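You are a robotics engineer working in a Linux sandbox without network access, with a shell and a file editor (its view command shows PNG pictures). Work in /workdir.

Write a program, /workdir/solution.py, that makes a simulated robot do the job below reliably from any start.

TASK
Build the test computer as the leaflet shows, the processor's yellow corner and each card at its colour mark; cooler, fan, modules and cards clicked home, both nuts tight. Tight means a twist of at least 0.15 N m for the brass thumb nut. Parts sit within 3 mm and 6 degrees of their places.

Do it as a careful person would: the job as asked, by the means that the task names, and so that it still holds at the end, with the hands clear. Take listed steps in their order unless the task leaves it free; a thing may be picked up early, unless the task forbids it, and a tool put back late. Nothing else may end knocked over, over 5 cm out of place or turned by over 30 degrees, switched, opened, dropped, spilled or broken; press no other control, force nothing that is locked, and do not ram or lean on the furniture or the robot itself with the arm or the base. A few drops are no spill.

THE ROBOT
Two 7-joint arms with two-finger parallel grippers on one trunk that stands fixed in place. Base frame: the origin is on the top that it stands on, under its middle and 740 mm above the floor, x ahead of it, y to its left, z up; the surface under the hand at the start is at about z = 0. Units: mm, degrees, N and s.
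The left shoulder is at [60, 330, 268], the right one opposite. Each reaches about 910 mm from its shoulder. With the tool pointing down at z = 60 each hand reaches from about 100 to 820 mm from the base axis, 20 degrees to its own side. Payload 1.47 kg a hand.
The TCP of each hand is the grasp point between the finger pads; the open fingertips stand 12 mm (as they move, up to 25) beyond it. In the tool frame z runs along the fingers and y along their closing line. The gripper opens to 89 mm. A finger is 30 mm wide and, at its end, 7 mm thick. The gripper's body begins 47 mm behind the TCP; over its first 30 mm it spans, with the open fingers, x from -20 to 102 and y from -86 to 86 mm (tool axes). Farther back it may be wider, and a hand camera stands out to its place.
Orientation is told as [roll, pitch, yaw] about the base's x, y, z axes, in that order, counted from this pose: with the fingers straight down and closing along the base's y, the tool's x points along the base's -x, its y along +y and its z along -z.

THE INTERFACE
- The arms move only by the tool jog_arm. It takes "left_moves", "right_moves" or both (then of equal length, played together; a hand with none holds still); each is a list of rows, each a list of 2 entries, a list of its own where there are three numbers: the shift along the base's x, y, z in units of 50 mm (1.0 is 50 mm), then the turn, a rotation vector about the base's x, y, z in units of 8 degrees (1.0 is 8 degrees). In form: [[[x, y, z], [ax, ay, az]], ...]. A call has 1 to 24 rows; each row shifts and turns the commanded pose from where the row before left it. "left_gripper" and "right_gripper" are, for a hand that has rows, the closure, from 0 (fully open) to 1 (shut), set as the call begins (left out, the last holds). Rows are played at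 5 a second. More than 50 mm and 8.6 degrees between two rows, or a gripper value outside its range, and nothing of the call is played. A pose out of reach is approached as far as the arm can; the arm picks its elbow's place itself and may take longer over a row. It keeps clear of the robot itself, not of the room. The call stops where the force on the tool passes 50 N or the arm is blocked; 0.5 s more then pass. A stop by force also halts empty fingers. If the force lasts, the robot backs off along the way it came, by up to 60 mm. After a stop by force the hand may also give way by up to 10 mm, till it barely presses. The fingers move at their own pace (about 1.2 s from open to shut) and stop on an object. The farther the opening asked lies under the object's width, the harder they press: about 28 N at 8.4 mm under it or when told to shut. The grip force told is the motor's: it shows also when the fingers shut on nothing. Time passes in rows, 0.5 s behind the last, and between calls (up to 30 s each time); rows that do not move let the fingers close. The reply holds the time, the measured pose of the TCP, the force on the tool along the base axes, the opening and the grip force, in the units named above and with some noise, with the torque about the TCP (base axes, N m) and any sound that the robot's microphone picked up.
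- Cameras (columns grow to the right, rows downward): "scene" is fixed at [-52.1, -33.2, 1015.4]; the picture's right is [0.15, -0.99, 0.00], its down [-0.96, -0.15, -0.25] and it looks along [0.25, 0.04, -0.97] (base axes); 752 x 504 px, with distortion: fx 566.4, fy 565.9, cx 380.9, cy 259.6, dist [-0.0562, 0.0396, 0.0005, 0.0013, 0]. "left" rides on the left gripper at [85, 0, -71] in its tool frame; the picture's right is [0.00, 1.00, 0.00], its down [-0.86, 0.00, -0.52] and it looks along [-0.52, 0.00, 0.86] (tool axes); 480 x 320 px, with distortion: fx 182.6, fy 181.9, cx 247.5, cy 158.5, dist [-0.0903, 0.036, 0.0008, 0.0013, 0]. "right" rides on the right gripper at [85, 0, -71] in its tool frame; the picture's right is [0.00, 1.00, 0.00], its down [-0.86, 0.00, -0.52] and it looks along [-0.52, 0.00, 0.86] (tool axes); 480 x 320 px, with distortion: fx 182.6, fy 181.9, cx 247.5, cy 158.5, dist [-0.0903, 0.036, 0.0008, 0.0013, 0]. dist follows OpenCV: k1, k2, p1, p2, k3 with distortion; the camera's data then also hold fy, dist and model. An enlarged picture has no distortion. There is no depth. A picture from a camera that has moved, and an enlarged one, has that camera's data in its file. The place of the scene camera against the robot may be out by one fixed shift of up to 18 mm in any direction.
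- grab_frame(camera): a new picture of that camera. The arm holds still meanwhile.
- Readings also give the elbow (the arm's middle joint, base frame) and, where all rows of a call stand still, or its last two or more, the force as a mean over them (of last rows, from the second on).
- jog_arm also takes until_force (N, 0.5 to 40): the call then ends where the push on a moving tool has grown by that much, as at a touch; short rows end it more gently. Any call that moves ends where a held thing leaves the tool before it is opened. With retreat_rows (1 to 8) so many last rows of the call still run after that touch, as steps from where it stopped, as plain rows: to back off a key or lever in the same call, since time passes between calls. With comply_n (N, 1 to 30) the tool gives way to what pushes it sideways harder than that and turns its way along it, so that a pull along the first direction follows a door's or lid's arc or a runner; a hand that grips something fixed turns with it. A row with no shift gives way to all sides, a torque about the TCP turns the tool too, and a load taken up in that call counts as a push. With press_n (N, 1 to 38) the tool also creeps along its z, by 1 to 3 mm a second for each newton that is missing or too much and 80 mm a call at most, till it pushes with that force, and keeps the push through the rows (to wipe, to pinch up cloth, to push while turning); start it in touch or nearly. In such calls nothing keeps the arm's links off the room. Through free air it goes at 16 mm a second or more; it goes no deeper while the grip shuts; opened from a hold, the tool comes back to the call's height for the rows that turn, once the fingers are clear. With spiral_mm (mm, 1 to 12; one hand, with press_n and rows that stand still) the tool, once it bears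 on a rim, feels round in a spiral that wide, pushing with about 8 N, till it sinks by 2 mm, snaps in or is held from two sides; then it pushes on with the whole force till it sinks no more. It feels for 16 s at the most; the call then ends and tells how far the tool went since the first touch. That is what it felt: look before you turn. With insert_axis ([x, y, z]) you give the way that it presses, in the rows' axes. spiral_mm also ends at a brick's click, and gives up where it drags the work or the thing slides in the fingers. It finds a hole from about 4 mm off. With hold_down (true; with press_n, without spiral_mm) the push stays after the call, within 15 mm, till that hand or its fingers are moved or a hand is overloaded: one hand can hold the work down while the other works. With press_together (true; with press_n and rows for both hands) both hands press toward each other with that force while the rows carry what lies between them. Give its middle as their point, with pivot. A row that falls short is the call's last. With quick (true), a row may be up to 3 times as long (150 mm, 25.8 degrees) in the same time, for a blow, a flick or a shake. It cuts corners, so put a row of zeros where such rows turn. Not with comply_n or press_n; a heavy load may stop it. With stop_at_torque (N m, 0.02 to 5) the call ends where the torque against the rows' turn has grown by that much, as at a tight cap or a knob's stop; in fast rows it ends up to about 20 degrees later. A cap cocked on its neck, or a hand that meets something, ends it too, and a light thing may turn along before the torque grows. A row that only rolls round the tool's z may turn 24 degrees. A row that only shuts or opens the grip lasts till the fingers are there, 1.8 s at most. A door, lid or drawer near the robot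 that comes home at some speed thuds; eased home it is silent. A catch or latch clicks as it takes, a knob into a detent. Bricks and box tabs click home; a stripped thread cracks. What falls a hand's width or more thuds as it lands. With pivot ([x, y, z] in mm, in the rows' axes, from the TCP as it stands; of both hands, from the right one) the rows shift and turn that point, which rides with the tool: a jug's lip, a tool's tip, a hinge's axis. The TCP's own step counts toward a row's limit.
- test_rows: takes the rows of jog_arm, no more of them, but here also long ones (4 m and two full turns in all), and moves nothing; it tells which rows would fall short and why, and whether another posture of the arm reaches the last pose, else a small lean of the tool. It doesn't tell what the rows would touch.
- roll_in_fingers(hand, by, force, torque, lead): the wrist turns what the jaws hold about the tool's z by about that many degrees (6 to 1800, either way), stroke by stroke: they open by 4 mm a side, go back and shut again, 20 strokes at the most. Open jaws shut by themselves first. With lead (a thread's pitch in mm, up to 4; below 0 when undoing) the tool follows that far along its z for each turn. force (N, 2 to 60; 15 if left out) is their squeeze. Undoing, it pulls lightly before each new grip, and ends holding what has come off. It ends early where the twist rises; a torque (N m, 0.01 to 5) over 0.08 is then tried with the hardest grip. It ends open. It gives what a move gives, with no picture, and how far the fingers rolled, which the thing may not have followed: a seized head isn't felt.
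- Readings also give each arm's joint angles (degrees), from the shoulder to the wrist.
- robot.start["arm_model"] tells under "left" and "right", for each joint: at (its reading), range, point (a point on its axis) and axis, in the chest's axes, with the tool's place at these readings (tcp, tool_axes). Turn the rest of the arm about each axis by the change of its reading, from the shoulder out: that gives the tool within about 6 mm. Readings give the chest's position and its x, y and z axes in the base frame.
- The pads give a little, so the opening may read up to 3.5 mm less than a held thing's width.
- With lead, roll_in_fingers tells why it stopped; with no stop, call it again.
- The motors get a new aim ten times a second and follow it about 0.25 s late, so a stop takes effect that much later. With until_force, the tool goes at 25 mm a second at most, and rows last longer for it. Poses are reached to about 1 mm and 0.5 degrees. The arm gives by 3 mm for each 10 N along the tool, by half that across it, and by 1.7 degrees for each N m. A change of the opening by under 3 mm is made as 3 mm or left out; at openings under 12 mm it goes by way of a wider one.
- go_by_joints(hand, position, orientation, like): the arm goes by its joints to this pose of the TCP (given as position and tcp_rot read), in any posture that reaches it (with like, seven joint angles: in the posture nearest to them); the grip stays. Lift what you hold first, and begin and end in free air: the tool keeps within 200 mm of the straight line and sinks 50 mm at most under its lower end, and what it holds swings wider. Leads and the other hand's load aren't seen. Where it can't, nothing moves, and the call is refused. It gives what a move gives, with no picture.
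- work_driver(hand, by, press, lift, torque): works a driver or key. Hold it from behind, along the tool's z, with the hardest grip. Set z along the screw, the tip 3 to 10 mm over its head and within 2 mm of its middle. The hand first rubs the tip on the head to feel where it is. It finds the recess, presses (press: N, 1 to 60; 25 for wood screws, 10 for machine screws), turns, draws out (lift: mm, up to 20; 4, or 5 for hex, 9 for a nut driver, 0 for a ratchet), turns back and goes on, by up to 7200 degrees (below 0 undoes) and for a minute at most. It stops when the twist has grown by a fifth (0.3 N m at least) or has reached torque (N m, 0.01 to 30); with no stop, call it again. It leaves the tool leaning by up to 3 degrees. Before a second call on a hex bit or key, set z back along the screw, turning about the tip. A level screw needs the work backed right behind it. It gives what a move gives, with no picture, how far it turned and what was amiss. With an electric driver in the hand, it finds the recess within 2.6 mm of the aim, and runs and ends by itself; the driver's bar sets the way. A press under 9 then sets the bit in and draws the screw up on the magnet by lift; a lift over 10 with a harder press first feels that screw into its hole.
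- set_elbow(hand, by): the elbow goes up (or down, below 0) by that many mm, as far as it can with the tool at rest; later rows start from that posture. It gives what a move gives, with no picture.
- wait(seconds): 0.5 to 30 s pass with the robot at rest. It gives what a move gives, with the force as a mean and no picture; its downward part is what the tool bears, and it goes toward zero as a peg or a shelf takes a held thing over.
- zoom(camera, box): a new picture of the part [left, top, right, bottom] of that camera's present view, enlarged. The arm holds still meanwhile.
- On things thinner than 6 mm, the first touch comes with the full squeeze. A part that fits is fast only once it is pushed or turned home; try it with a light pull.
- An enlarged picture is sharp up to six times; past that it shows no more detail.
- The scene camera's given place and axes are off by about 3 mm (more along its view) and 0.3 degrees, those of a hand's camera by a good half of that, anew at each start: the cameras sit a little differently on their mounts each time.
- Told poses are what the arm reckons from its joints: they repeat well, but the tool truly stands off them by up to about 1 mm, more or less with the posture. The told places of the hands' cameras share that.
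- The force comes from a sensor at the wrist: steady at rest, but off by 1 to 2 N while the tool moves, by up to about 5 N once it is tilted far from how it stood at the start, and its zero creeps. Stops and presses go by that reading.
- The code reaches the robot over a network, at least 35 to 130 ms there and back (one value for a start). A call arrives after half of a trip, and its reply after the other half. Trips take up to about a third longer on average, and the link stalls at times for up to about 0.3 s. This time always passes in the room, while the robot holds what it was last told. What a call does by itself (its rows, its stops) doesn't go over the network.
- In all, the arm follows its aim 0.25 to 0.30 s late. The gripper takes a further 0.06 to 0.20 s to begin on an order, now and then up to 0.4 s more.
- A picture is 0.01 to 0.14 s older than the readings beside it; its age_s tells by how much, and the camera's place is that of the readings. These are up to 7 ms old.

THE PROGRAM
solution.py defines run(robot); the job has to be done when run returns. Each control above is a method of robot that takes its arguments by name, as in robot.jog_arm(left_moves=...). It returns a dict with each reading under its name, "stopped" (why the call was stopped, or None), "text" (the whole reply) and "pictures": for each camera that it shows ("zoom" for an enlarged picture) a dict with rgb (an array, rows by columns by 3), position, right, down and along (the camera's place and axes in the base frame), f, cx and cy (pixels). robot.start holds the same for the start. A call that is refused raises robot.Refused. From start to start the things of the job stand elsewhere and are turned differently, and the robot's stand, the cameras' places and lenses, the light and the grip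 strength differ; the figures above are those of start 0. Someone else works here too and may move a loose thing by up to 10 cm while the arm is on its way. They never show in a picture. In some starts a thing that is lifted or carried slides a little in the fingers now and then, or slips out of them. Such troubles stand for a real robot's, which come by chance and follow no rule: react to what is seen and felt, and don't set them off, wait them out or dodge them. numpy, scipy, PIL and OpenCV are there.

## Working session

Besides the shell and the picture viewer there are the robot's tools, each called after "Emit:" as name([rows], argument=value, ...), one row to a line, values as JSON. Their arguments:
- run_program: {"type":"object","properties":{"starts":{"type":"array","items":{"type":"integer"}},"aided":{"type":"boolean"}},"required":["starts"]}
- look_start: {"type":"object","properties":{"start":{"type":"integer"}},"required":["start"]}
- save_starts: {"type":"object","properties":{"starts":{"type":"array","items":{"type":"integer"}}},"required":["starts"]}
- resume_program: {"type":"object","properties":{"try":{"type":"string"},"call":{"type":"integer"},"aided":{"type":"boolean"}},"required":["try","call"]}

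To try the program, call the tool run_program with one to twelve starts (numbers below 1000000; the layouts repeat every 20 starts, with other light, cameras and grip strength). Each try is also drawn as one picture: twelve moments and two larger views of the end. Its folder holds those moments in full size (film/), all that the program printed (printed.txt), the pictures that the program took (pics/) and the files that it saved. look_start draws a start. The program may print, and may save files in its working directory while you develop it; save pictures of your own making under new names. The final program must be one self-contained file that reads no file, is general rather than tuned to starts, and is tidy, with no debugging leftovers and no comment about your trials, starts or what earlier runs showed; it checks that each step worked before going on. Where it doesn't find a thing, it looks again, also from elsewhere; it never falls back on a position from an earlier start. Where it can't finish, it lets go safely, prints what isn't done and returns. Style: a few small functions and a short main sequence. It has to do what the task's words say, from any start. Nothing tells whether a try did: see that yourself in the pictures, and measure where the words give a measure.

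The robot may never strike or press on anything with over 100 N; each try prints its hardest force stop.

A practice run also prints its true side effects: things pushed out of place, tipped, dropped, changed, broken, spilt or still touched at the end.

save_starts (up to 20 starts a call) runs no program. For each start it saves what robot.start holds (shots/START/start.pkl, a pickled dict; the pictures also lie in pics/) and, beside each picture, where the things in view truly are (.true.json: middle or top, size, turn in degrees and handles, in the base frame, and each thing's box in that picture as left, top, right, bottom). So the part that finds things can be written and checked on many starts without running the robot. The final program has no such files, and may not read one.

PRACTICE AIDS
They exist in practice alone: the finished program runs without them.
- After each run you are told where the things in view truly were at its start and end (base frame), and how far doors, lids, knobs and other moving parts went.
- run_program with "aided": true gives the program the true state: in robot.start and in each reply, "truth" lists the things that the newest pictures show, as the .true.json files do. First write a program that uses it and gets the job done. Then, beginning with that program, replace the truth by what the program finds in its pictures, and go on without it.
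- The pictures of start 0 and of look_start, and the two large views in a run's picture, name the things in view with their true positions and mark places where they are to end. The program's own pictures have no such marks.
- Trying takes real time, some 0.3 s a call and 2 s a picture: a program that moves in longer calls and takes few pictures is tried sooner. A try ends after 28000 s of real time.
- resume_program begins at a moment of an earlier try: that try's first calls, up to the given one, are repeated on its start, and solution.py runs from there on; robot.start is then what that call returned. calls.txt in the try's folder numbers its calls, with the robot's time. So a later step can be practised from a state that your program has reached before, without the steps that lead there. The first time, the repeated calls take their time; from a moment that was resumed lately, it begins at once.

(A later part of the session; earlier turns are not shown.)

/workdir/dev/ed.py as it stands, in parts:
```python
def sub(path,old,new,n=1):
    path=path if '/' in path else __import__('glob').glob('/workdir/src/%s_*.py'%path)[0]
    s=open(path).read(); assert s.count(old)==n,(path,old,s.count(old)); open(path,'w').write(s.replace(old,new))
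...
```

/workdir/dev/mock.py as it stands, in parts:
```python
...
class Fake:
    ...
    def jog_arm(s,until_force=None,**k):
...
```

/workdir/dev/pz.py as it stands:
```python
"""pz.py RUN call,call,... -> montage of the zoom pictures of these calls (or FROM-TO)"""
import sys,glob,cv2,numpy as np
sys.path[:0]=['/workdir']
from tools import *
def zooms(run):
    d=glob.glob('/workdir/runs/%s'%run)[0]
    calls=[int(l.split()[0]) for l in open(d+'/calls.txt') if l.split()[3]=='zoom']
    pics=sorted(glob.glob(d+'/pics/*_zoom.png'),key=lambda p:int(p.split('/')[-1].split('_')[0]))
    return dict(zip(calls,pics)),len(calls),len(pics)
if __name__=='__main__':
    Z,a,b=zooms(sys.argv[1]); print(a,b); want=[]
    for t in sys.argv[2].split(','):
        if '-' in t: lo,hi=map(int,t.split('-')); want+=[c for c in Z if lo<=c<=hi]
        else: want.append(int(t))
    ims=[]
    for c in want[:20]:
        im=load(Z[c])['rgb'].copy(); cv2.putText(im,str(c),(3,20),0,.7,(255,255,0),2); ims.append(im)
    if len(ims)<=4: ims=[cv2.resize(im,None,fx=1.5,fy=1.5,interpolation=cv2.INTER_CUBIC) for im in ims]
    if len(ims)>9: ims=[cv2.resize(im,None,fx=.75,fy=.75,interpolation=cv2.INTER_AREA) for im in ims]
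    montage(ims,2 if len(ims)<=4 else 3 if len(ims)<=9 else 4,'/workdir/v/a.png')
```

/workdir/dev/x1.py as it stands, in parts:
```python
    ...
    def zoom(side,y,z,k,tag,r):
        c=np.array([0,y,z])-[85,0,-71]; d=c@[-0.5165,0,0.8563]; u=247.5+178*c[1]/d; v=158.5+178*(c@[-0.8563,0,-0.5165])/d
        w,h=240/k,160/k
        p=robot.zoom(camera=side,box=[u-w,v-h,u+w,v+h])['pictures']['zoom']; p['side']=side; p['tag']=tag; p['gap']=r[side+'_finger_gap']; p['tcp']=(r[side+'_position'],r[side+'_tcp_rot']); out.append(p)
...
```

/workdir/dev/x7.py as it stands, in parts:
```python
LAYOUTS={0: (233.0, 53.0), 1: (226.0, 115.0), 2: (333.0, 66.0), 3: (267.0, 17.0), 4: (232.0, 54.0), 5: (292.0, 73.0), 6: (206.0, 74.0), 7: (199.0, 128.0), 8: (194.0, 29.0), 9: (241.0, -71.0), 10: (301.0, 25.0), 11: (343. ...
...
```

View /workdir/runs/067_start316/film.png

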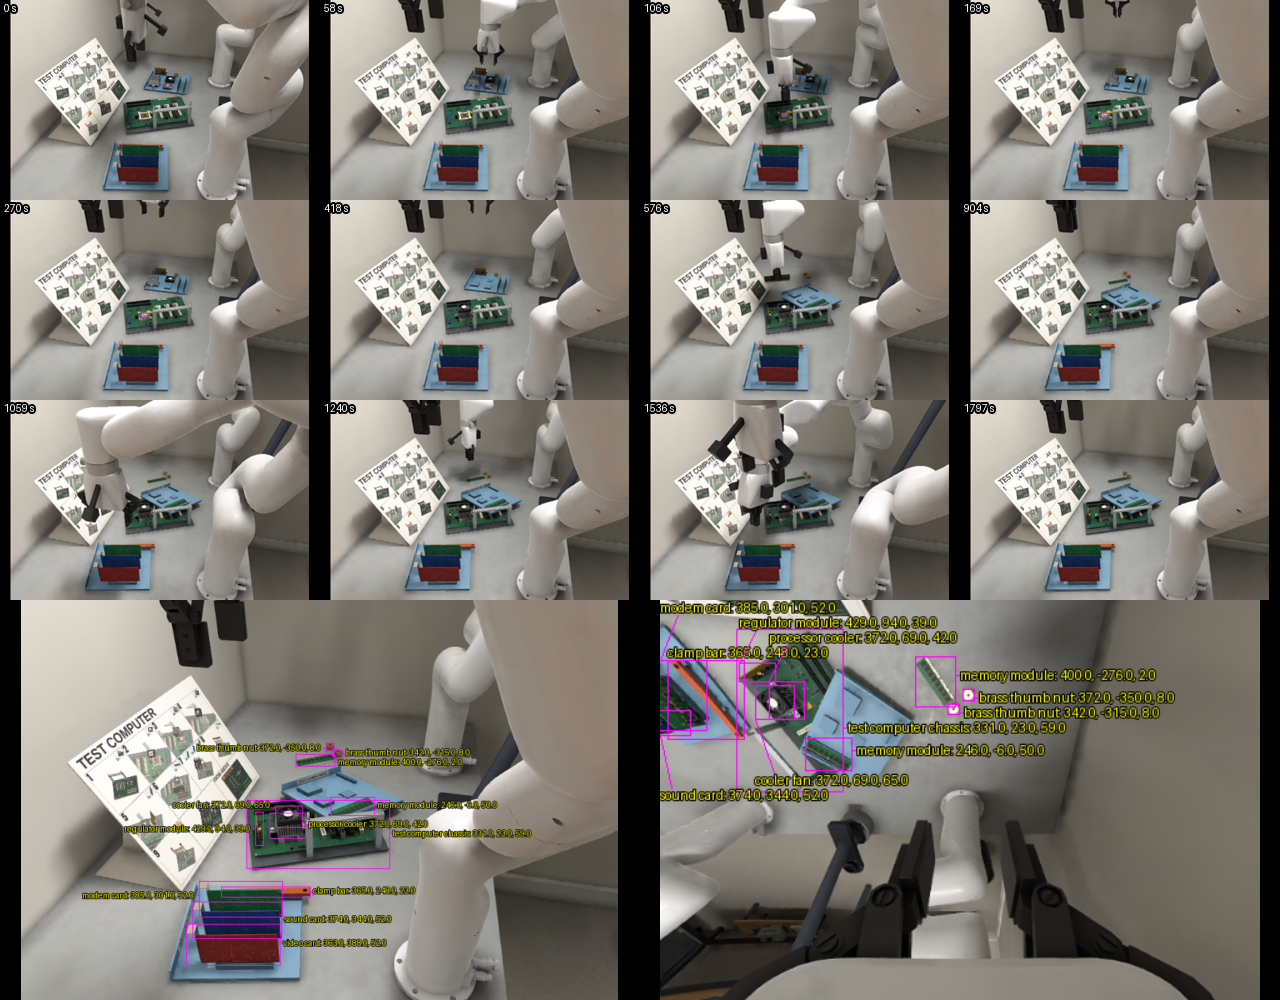

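```bash
cd /workdir; cat dev/pm.py; cat dev/build.py; cat dev/log.py; cat dev/x7.py; cat dev/ed.py; ls runs/067_start316; head -5 runs/067_start316/calls.txt; wc -l runs/067_start316/calls.txt
```

```text
"""pm.py RUN:call,call RUN:call ... -> small montage"""
import sys,cv2
from pz import *
ims=[]
for a in sys.argv[1:]:
    run,cs=a.split(':'); Z,_,_=zooms(run)
    for c in map(int,cs.split(',')):
        if c in Z:
            im=load(Z[c])['rgb'].copy(); cv2.putText(im,run[-3:]+':'+str(c),(3,20),0,.7,(255,255,0),2); ims.append(im)
if len(ims)>9: ims=[cv2.resize(im,None,fx=.75,fy=.75,interpolation=cv2.INTER_AREA) for im in ims]
montage(ims,3 if len(ims)<=9 else 4,'/workdir/v/a.png')
import sys,glob,pickle,base64,zlib,re
parts=sorted(glob.glob('/workdir/src/[a-y]_*.py')); args=sys.argv[1:]
text=''.join(open(p).read() for p in parts)
if not args: text=''.join(l for l in text.splitlines(True) if not l.rstrip().endswith('#DEV'))
if '--resume' in args:
    i=args.index('--resume'); run,key=args[i+1:i+3]; del args[i:i+3]
    cps=pickle.load(open('/workdir/runs/%s/cp.pkl'%run,'rb')); cp=cps[int(key) if key.isdigit() else key]
    text+='\nimport pickle,base64,zlib\nCP=pickle.loads(zlib.decompress(base64.b64decode(%r)))\n'%base64.b64encode(zlib.compress(pickle.dumps(cp))).decode()
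    print('resume at call',cp['n'])
for extra in args: text+='\n\n'+(open(extra).read() if extra.endswith('.py') else extra)+'\n'
open('/workdir/solution.py','w').write(text)
print(len(text.splitlines()),'lines')
import pickle as _pk, time as _tm, traceback as _tb
np.set_printoptions(precision=2,suppress=True,linewidth=170)
_STD=('stops so far','clock','left_','right_','chest','head pan','left joints allow','right joints allow')
class Log:
    def __init__(s,robot): s._r=robot; s.start=robot.start; s.Refused=robot.Refused; s.n=0; s.truth=robot.start.get('truth')
    def __getattr__(s,name):
        def call(**k):
            t=_tm.time()
            try: r=getattr(s._r,name)(**k); c=_G['time'].setdefault(name,[0,0]); c[0]+=1; c[1]+=_tm.time()-t
            except s._r.Refused as e: print('  REFUSED',name,e); raise
            s.n+=1; _G['n']=s.n
            if r.get('truth'): s.truth=_G['truth']=r['truth']
            side=k.get('hand') or ('left' if 'left_moves' in k else 'right' if 'right_moves' in k else None)
            if side:
                extra=[l for l in r['text'].split('\n') if l and not l.startswith(_STD)]
                o={a:b for a,b in k.items() if not a.endswith('_moves') and a not in('hand','position','orientation','like','insert_axis')}
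                o={a.split('_')[-1]:(round(b,2) if isinstance(b,float) else b) for a,b in o.items()}
                print('  #%d %.0fs %s %s %s p%s r%s F%s g%.1f/%.0f %s %s'%(s.n,r['clock'],name[:3],side[0],o or '',r[side+'_position'],r[side+'_tcp_rot'],r[side+'_contact_force'],r[side+'_finger_gap'],r[side+'_grasp_force'],[round(x) for x in r[side+'_joint angles']] if name[0]!='j' else '',' | '.join(extra)[:400]))
            return r
        return call
_G={'time':{},'n':0,'fits':[],'cp':{}}
_NAMES={id(v):k for k,v in globals().items() if isinstance(v,Shape)}
def _keep(v):
    if not hasattr(v,'_d'): v._d=dict(rgb=v.rgb.astype(np.uint8),f=v.f,cx=v.centre[0],cy=v.centre[1],camera=v.camera,hand=v.hand,grey=v.grey)
    return v._d
_fit=fit
def fit(shape,views,guess,solids):
    pose,share,_=r=_fit(shape,views,guess,solids)
    if _G.get('quiet'): return r
    D=inv(guess.pivot)@pose@inv(guess.pose)@guess.pivot; name=_NAMES.get(id(shape),'?')
    print('  fit#%d'%len(_G['fits']),name,'%.2f'%share,np.r_[D[:3,3],turn_between(np.eye(4),D)])
    _G['fits'].append(dict(name=name,n=_G['n'],prior=guess.pose,pivot=guess.pivot,pose=pose,share=share,doubt=guess.doubt,solids=solids,views=[_keep(v) for v in views]))
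    return r
def _quiet(f,label):
    def g(*a):
        q=_G.get('quiet'); _G['quiet']=True; t=_tm.process_time()
        try: r=f(*a)
        finally: _G['quiet']=q
        label(a,r,_tm.process_time()-t); return r
    return g
def _rec(a,m,t):
    room,part,views,place=a[:4]; w,pose=m
    print('  rec#%d'%len(_G['fits']),_NAMES[id(part.shape)],'%.2f'%w,'x%d'%len(views),apply(pose,part.shape.middle).round(),'tilt %.0f'%tilt_of(pose))
    _G['fits'].append(dict(name=_NAMES[id(part.shape)],n=_G['n'],place=place,pose=pose,share=w,solids=room.solids(part),views=[_keep(v) for v in views],truth=_G.get('truth')))
recognise=_quiet(recognise,_rec)
def _save(): _pk.dump(_G['fits'],open('fits.pkl','wb')); _pk.dump(_G['cp'],open('cp.pkl','wb'))
def _slim(start): return {k:({s:{a:b for a,b in p.items() if a!='rgb'} for s,p in v.items()} if k=='pictures' else v) for k,v in start.items()}
def checkpoint(room,key):
    nodes=room.things+room.arms
    plain=lambda o:{k:v for k,v in vars(o).items() if isinstance(v,(np.ndarray,bool,int,float,tuple))}
    _G['cp'][key]=_pk.loads(_pk.dumps(dict(n=_G['n'],start=_G['start'],nodes=[plain(o) for o in nodes],bases=[None if t.base is None else nodes.index(t.base) for t in room.things],room={'leaflet':room.leaflet,'marks':room.marks},calibrated=[a.mount is not a.told_mount for a in room.arms],key=key)))
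def make_room(robot):
    if 'CP' not in globals():
        _G['start']=_slim(robot.start); return Room(robot),False
    now=robot.start; robot.start=_G['start']=CP['start']; room=Room(robot); robot.start=now; nodes=room.things+room.arms
    for o,d in zip(nodes,CP['nodes']): vars(o).update(d)
    for t,b in zip(room.things,CP['bases']): t.base=None if b is None else nodes[b]
    for a in room.arms: a.read(now)
    vars(room).update(CP['room']); robot.n=_G['n']=CP['n']
    return room,True

def note(*a): print('  *',*[np.round(x,2) if isinstance(x,float) else x for x in a])
LAYOUTS={0: (233.0, 53.0), 1: (226.0, 115.0), 2: (333.0, 66.0), 3: (267.0, 17.0), 4: (232.0, 54.0), 5: (292.0, 73.0), 6: (206.0, 74.0), 7: (199.0, 128.0), 8: (194.0, 29.0), 9: (241.0, -71.0), 10: (301.0, 25.0), 11: (343.0, 6.0), 12: (196.0, 111.0), 13: (245.0, 77.0), 14: (330.0, 65.0), 15: (306.0, 13.0), 16: (331.0, 23.0), 17: (227.0, 46.0), 18: (264.0, 16.0), 19: (303.0, 21.0)}
def note(*a): print('  *',*[np.round(x,2) if isinstance(x,float) else x for x in a])
_install,_survey,_overlook,_rise,_travel=install,survey,overlook,Arm.rise,Arm.travel
def survey(room):
    _survey(room); k='s%d'%_G['n']; checkpoint(room,k); note('surveyed',k,[p.name for p in room.parts if not p.found])
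def overlook(room):
    w=_overlook(room); _G['cp']['wide%d'%_G['n']]={a.side:_keep(v) for a,v in w.items()}; return w
def install(room,part):
    k=room.parts.index(part)
    if _G.get('k')!=k:
        _G['k']=k; print('==',k,part.name,'call',_G['n']); checkpoint(room,k if k not in _G['cp'] else 'p%d'%_G['n'])
    _install(room,part)
def _drop(arm,how):
    part=arm.load(); k=part and arm.room.parts.index(part); D=globals().get('DROP',{})
    if D.get(k,'')[:1]==how and part.ready:
        spec=D.pop(k); note('DROP',spec); return float(spec[1:] or 0)
def _let(arm):
    arm.grip(arm.gap+14); arm.call('wait',seconds=1); arm.grip(0); raise Trouble('dropped on purpose')
def rise(arm):
    h=_drop(arm,'l')
    if h: arm.jog(raised(arm.aim,h),10); arm.jog(frame((3,3,0))@arm.aim); _let(arm)
    _rise(arm)
def travel(arm,posture,goal):
    f=_drop(arm,'t') if arm.load() and (not arm.load().kind.is_board or abs(arm.aim[2,3]-290)<1) else None
    if f:
        p=arm.joints+(posture-arm.joints)*f; pose=arm.chain.tools(p[None])[0]; _travel(arm,p,pose); _let(arm)
    _travel(arm,posture,goal)
Arm.rise,Arm.travel=rise,travel
def run(robot):
    global DROP
    if 'PLANS' in globals():
        c=[t['centre'] for t in robot.start['truth'] if 'chassis' in t['name']]
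        DROP=PLANS.get(min(LAYOUTS,key=lambda l:np.linalg.norm(np.subtract(LAYOUTS[l],c[0][:2]))),{}) if c else {}
    robot=Log(robot); t0=_tm.time(); left=[]
    try:
        room,resumed=make_room(robot); print('== - start call',_G['n'])
        todo=[p for k,p in enumerate(room.parts) if not p.done and k not in globals().get('SKIP',()) and k<=globals().get('LAST',99)]
        if 'PLANS' in globals():
            todo=[p for k,p in enumerate(room.parts) if k in DROP]
            for name in KINDS:
                if not persist(room,[p for p in todo if p.name==name]):
                    finish(room)
                    if name=='cooler': break
        else: all(persist(room,[p for p in todo if p.name==name]) for name in KINDS)
        left=[room.parts.index(p) for p in todo if not p.done]; finish(room)
    except Exception: _tb.print_exc(); left.append('crash')
    _save(); print('RESULT',left or 'built','real %.0f cpu %.0f'%(_tm.time()-t0,_tm.process_time()),*['%s %d/%.0f'%(k[:3],*v) for k,v in _G['time'].items()],' '*1700+'.')
def sub(path,old,new,n=1):
    path=path if '/' in path else __import__('glob').glob('/workdir/src/%s_*.py'%path)[0]
    s=open(path).read(); assert s.count(old)==n,(path,old,s.count(old)); open(path,'w').write(s.replace(old,new))
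def between(path,a,b,new):
    path=path if '/' in path else __import__('glob').glob('/workdir/src/%s_*.py'%path)[0]
    s=open(path).read(); i=s.index(a); j=s.index(b,i+1) if b else len(s); open(path,'w').write(s[:i]+new+s[j:])
calls.txt
film
film.png
pics
printed.txt
solution.py
1 0.1 s zoom
2 0.1 s zoom
3 1.3 s zoom
4 1.4 s zoom
5 4.8 s go_by_joints
848 runs/067_start316/calls.txt
```

```bash
cd /workdir; cat dev/pz.py; awk '$2>400 && $2<640' runs/067_start316/calls.txt | tr '\n' ';'; ls runs/067_start316/pics | head -8; ls runs/067_start316/film
```

```text
"""pz.py RUN call,call,... -> montage of the zoom pictures of these calls (or FROM-TO)"""
import sys,glob,cv2,numpy as np
sys.path[:0]=['/workdir']
from tools import *
def zooms(run):
    d=glob.glob('/workdir/runs/%s'%run)[0]
    calls=[int(l.split()[0]) for l in open(d+'/calls.txt') if l.split()[3]=='zoom']
    pics=sorted(glob.glob(d+'/pics/*_zoom.png'),key=lambda p:int(p.split('/')[-1].split('_')[0]))
    return dict(zip(calls,pics)),len(calls),len(pics)
if __name__=='__main__':
    Z,a,b=zooms(sys.argv[1]); print(a,b); want=[]
    for t in sys.argv[2].split(','):
        if '-' in t: lo,hi=map(int,t.split('-')); want+=[c for c in Z if lo<=c<=hi]
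        else: want.append(int(t))
    ims=[]
    for c in want[:20]:
        im=load(Z[c])['rgb'].copy(); cv2.putText(im,str(c),(3,20),0,.7,(255,255,0),2); ims.append(im)
    if len(ims)<=4: ims=[cv2.resize(im,None,fx=1.5,fy=1.5,interpolation=cv2.INTER_CUBIC) for im in ims]
    if len(ims)>9: ims=[cv2.resize(im,None,fx=.75,fy=.75,interpolation=cv2.INTER_AREA) for im in ims]
    montage(ims,2 if len(ims)<=4 else 3 if len(ims)<=9 else 4,'/workdir/v/a.png')
239 400.5 s jog_arm;240 403.1 s jog_arm;241 405.3 s jog_arm;242 406.9 s jog_arm;243 408.7 s jog_arm;244 410.3 s jog_arm;245 412.7 s go_by_joints;246 415.0 s go_by_joints;247 415.1 s zoom;248 415.1 s zoom;249 417.6 s go_by_joints;250 419.9 s go_by_joints;251 422.7 s jog_arm;252 422.8 s zoom;253 428.2 s jog_arm;254 428.3 s zoom;255 429.8 s jog_arm;256 431.7 s jog_arm;257 433.1 s jog_arm;258 434.9 s jog_arm;259 436.8 s jog_arm;260 438.6 s jog_arm;261 440.4 s go_by_joints;262 442.3 s go_by_joints;263 442.3 s zoom;264 444.4 s go_by_joints;265 445.7 s jog_arm;266 445.8 s zoom;267 447.2 s jog_arm;268 447.2 s zoom;269 449.1 s jog_arm;270 454.4 s jog_arm;271 454.5 s zoom;272 456.0 s jog_arm;273 457.2 s jog_arm;274 458.7 s jog_arm;275 461.4 s jog_arm;276 464.0 s jog_arm;277 466.6 s jog_arm;278 469.3 s jog_arm;279 470.9 s jog_arm;280 472.3 s jog_arm;281 474.1 s jog_arm;282 475.7 s jog_arm;283 477.6 s go_by_joints;284 479.7 s go_by_joints;285 479.8 s zoom;286 479.8 s zoom;287 482.3 s go_by_joints;288 483.9 s go_by_joints;289 485.3 s jog_arm;290 485.3 s zoom;291 490.4 s jog_arm;292 490.5 s zoom;293 492.7 s jog_arm;294 495.3 s jog_arm;295 496.5 s jog_arm;296 497.7 s jog_arm;297 498.9 s jog_arm;298 500.4 s jog_arm;299 502.6 s jog_arm;300 504.4 s jog_arm;301 506.2 s jog_arm;302 508.3 s go_by_joints;303 510.4 s go_by_joints;304 510.5 s zoom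;305 512.9 s go_by_joints;306 514.1 s jog_arm;307 514.2 s zoom;308 515.6 s jog_arm;309 515.7 s zoom;310 517.5 s jog_arm;311 522.9 s jog_arm;312 524.1 s jog_arm;313 525.4 s jog_arm;314 526.6 s jog_arm;315 527.8 s jog_arm;316 527.8 s zoom;317 529.5 s jog_arm;318 530.7 s jog_arm;319 531.9 s jog_arm;320 533.1 s jog_arm;321 534.3 s jog_arm;322 535.5 s jog_arm;323 536.7 s jog_arm;324 537.9 s jog_arm;325 539.1 s jog_arm;326 540.4 s jog_arm;327 541.5 s jog_arm;328 544.1 s jog_arm;329 546.7 s jog_arm;330 549.3 s jog_arm;331 551.9 s jog_arm;332 554.5 s jog_arm;333 557.1 s jog_arm;334 559.4 s jog_arm;335 561.2 s jog_arm;336 563.0 s jog_arm;337 564.9 s go_by_joints;338 565.0 s zoom;339 568.8 s go_by_joints;340 571.8 s go_by_joints;341 573.1 s jog_arm;342 573.1 s zoom;343 574.6 s jog_arm;344 574.7 s zoom;345 576.5 s jog_arm;346 581.8 s jog_arm;347 582.9 s wait;348 584.7 s jog_arm;349 586.3 s jog_arm;350 587.4 s wait;351 588.2 s go_by_joints;352 590.6 s go_by_joints;353 593.0 s go_by_joints;354 593.1 s zoom;355 593.1 s zoom;356 593.2 s zoom;357 595.2 s zoom;358 595.6 s zoom;359 598.5 s zoom;360 598.8 s zoom;361 599.1 s zoom;362 599.3 s zoom;363 599.7 s zoom;364 600.0 s zoom;365 600.3 s zoom;366 600.5 s zoom;367 600.8 s zoom;368 600.9 s zoom;369 601.1 s zoom;370 601.6 s zoom;371 613.4 s zoom;372 624.9 s zoom;373 639.1 s go_by_joints;374 639.2 s zoom;000_left.json
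000_left.png
000_right.json
000_right.png
000_scene.json
000_scene.png
001_zoom.json
001_zoom.png
00_0s.png
01_58s.png
02_106s.png
03_169s.png
04_270s.png
05_418s.png
06_576s.png
07_904s.png
08_1059s.png
09_1240s.png
10_1536s.png
11_1797s.png
```

```bash
cd /workdir; export PYTHONPATH=$PYTHONPATH:dev; python3 dev/pz.py 067_start316 285,290,292,304,307,309,316,338,342
```

```text
342 342
```

View /workdir/v/a.png

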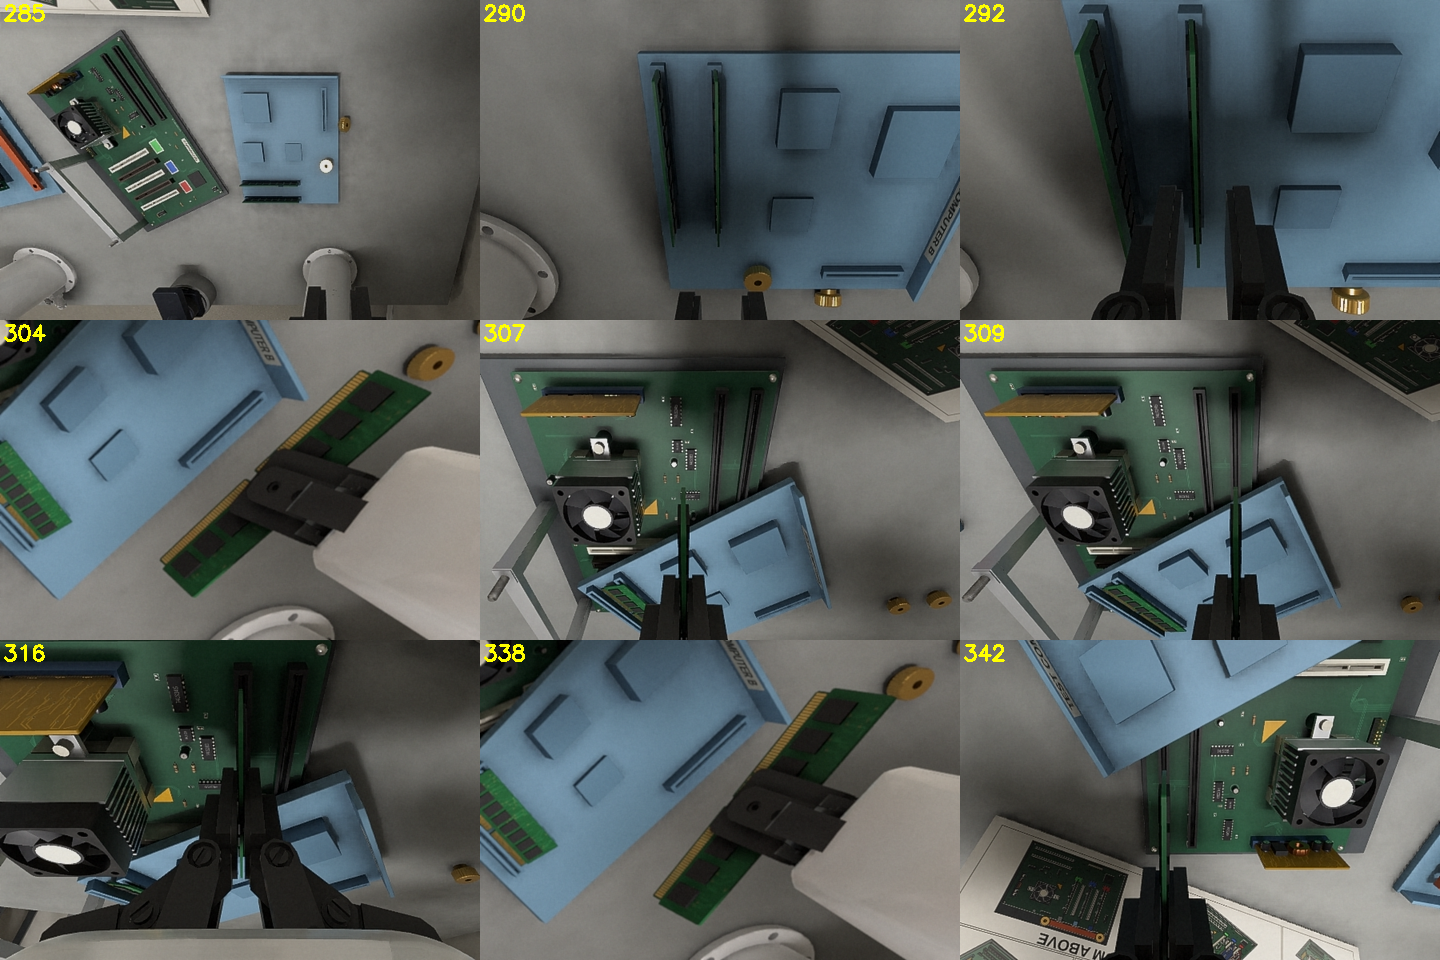

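```bash
cd /workdir; cat > solution.py <<'E'
import numpy as np
def show(tag, r):
    print(tag, r['clock'], r['right_position'], r['right_tcp_rot'], 'F', r['right_contact_force'], 'T', r['right_wrist_torque'], r['right_finger_gap'], r['right_grasp_force'], r['stopped'])
def run(robot):
    show('start', robot.start)
    robot.zoom(camera='right', box=[130,140,370,300])
    robot.zoom(camera='left', box=[0,0,480,320])
    for k in range(8):
        show('up', robot.jog_arm(right_moves=[[[0,0,0.12],[0,0,0]]]*1+[[[0,0,0],[0,0,0]]]*3))
    robot.zoom(camera='right', box=[130,140,370,300])
    robot.zoom(camera='left', box=[0,0,480,320])
    robot.grab_frame(camera='scene')
E
grep -n "" runs/067_start316/calls.txt | sed -n 285,304p | tr '\n' ';'
```

```text
285:285 479.8 s zoom;286:286 479.8 s zoom;287:287 482.3 s go_by_joints;288:288 483.9 s go_by_joints;289:289 485.3 s jog_arm;290:290 485.3 s zoom;291:291 490.4 s jog_arm;292:292 490.5 s zoom;293:293 492.7 s jog_arm;294:294 495.3 s jog_arm;295:295 496.5 s jog_arm;296:296 497.7 s jog_arm;297:297 498.9 s jog_arm;298:298 500.4 s jog_arm;299:299 502.6 s jog_arm;300:300 504.4 s jog_arm;301:301 506.2 s jog_arm;302:302 508.3 s go_by_joints;303:303 510.4 s go_by_joints;304:304 510.5 s zoom;
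```

Emit:
resume_program(try="067_start316", call=299)

```text
start 316: the program ran to its end; ended at 514 s after 13 calls; force stops 0; side effects: pc memory is still touched; picture: runs/068_start316/film.png
truly, at the start (base frame, mm): test computer chassis middle [331.0, 23.0, 59.0], turned 24.0 degrees; processor middle [325.0, -195.0, 22.0], turned -90.0 degrees; clamp bar middle [335.0, 242.0, 23.0], turned 12.0 degrees; processor cooler middle [397.0, -210.0, 35.0], turned -90.0 degrees; cooler fan middle [325.0, -267.0, 20.0], turned -90.0 degrees; regulator module middle [393.0, -320.0, 33.0], turned -90.0 degrees; memory module middle [270.0, -220.0, 28.0], turned -90.0 degrees; memory module middle [238.0, -220.0, 28.0], turned -90.0 degrees; video card middle [307.0, 376.0, 52.0], turned -78.0 degrees; sound card middle [317.0, 332.0, 52.0], turned -78.0 degrees; modem card middle [326.0, 288.0, 52.0], turned -78.0 degrees; brass thumb nut middle [372.0, -359.0, 11.0], turned -11.0 degrees; brass thumb nut middle [303.0, -327.0, 18.0], turned 90.0 degrees; chip holder middle [335.0, -255.0, 14.0], turned -90.0 degrees; computer leaflet middle [619.0, 54.0, 133.0], turned -91.0 degrees; card holder middle [324.0, 311.0, 14.0], turned -78.0 degrees
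truly, at the end (base frame, mm): test computer chassis middle [331.0, 23.0, 59.0], turned 24.0 degrees; processor middle [372.0, 68.0, 26.0], turned 24.0 degrees; clamp bar middle [335.0, 242.0, 23.0], turned 12.0 degrees; processor cooler middle [372.0, 69.0, 42.0], turned 24.0 degrees; cooler fan middle [372.0, 69.0, 65.0], turned 24.0 degrees; regulator module middle [429.0, 94.0, 39.0], turned 24.0 degrees; memory module middle [271.0, -220.0, 77.0], turned -90.0 degrees; memory module middle [232.0, -222.0, 28.0], turned -89.0 degrees; video card middle [307.0, 376.0, 52.0], turned -78.0 degrees; sound card middle [317.0, 332.0, 52.0], turned -78.0 degrees; modem card middle [326.0, 288.0, 52.0], turned -78.0 degrees; brass thumb nut middle [371.0, -388.0, 8.0], turned 1.0 degrees; brass thumb nut middle [300.0, -325.0, 18.0], turned 91.0 degrees; chip holder middle [331.0, -255.0, 14.0], turned -89.0 degrees; computer leaflet middle [619.0, 54.0, 133.0], turned -91.0 degrees
start 502.6 [267.3, -215.8, 46.5] [8.7, -9.7, -91.6] F [-2.1, 0.2, 1.0] T [0.06, 0.25, -0.04] 4.0 25.8 None
up 504.1 [268.4, -215.9, 54.0] [8.8, -9.6, -91.7] F [-0.6, 0.3, -3.5] T [0.04, 0.19, -0.05] 4.0 25.8 None
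up 505.6 [268.2, -215.6, 59.5] [8.9, -9.6, -91.7] F [1.1, -0.4, -3.3] T [0.03, 0.16, 0.01] 4.0 25.5 None
up 507.2 [268.4, -215.9, 65.4] [8.9, -9.6, -91.5] F [1.1, 0.2, -3.3] T [-0.05, 0.14, 0.02] 4.0 25.6 None
up 508.6 [268.2, -215.2, 71.4] [8.8, -9.6, -91.6] F [0.5, 0.1, -3.2] T [0.07, 0.17, 0.02] 4.0 26.0 None
up 510.0 [268.2, -216.0, 77.4] [8.9, -9.6, -91.5] F [1.0, 0.2, -3.7] T [0.01, 0.13, 0.09] 4.0 25.2 None
up 511.4 [267.9, -215.2, 82.8] [8.9, -9.6, -91.5] F [1.2, -0.2, -3.5] T [0.05, 0.16, 0.05] 4.0 26.3 None
up 512.8 [268.1, -215.8, 89.4] [8.9, -9.6, -91.4] F [1.5, -0.1, -3.5] T [0.02, 0.14, 0.09] 4.0 25.1 None
up 514.2 [268.2, -214.7, 96.8] [9.0, -9.6, -91.6] F [0.6, -0.1, 0.3] T [0.03, 0.11, -0.01] 3.6 25.2 None
```

```bash
cd /workdir; export PYTHONPATH=$PYTHONPATH:dev; python3 - <<'E'
from ed import *
sub('/workdir/dev/x7.py',"    global DROP\n","""    global DROP,LAST
    if 'LASTS' in globals():
        c=[t['centre'] for t in robot.start['truth'] if 'chassis' in t['name']]
        LAST=LASTS.get(min(LAYOUTS,key=lambda l:np.linalg.norm(np.subtract(LAYOUTS[l],c[0][:2]))),99) if c else 99
""")
E
python3 dev/build.py dev/log.py dev/x7.py "LASTS={16:4,15:5,18:5}" "PATIENCE=6"
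```

```text
2170 lines
```

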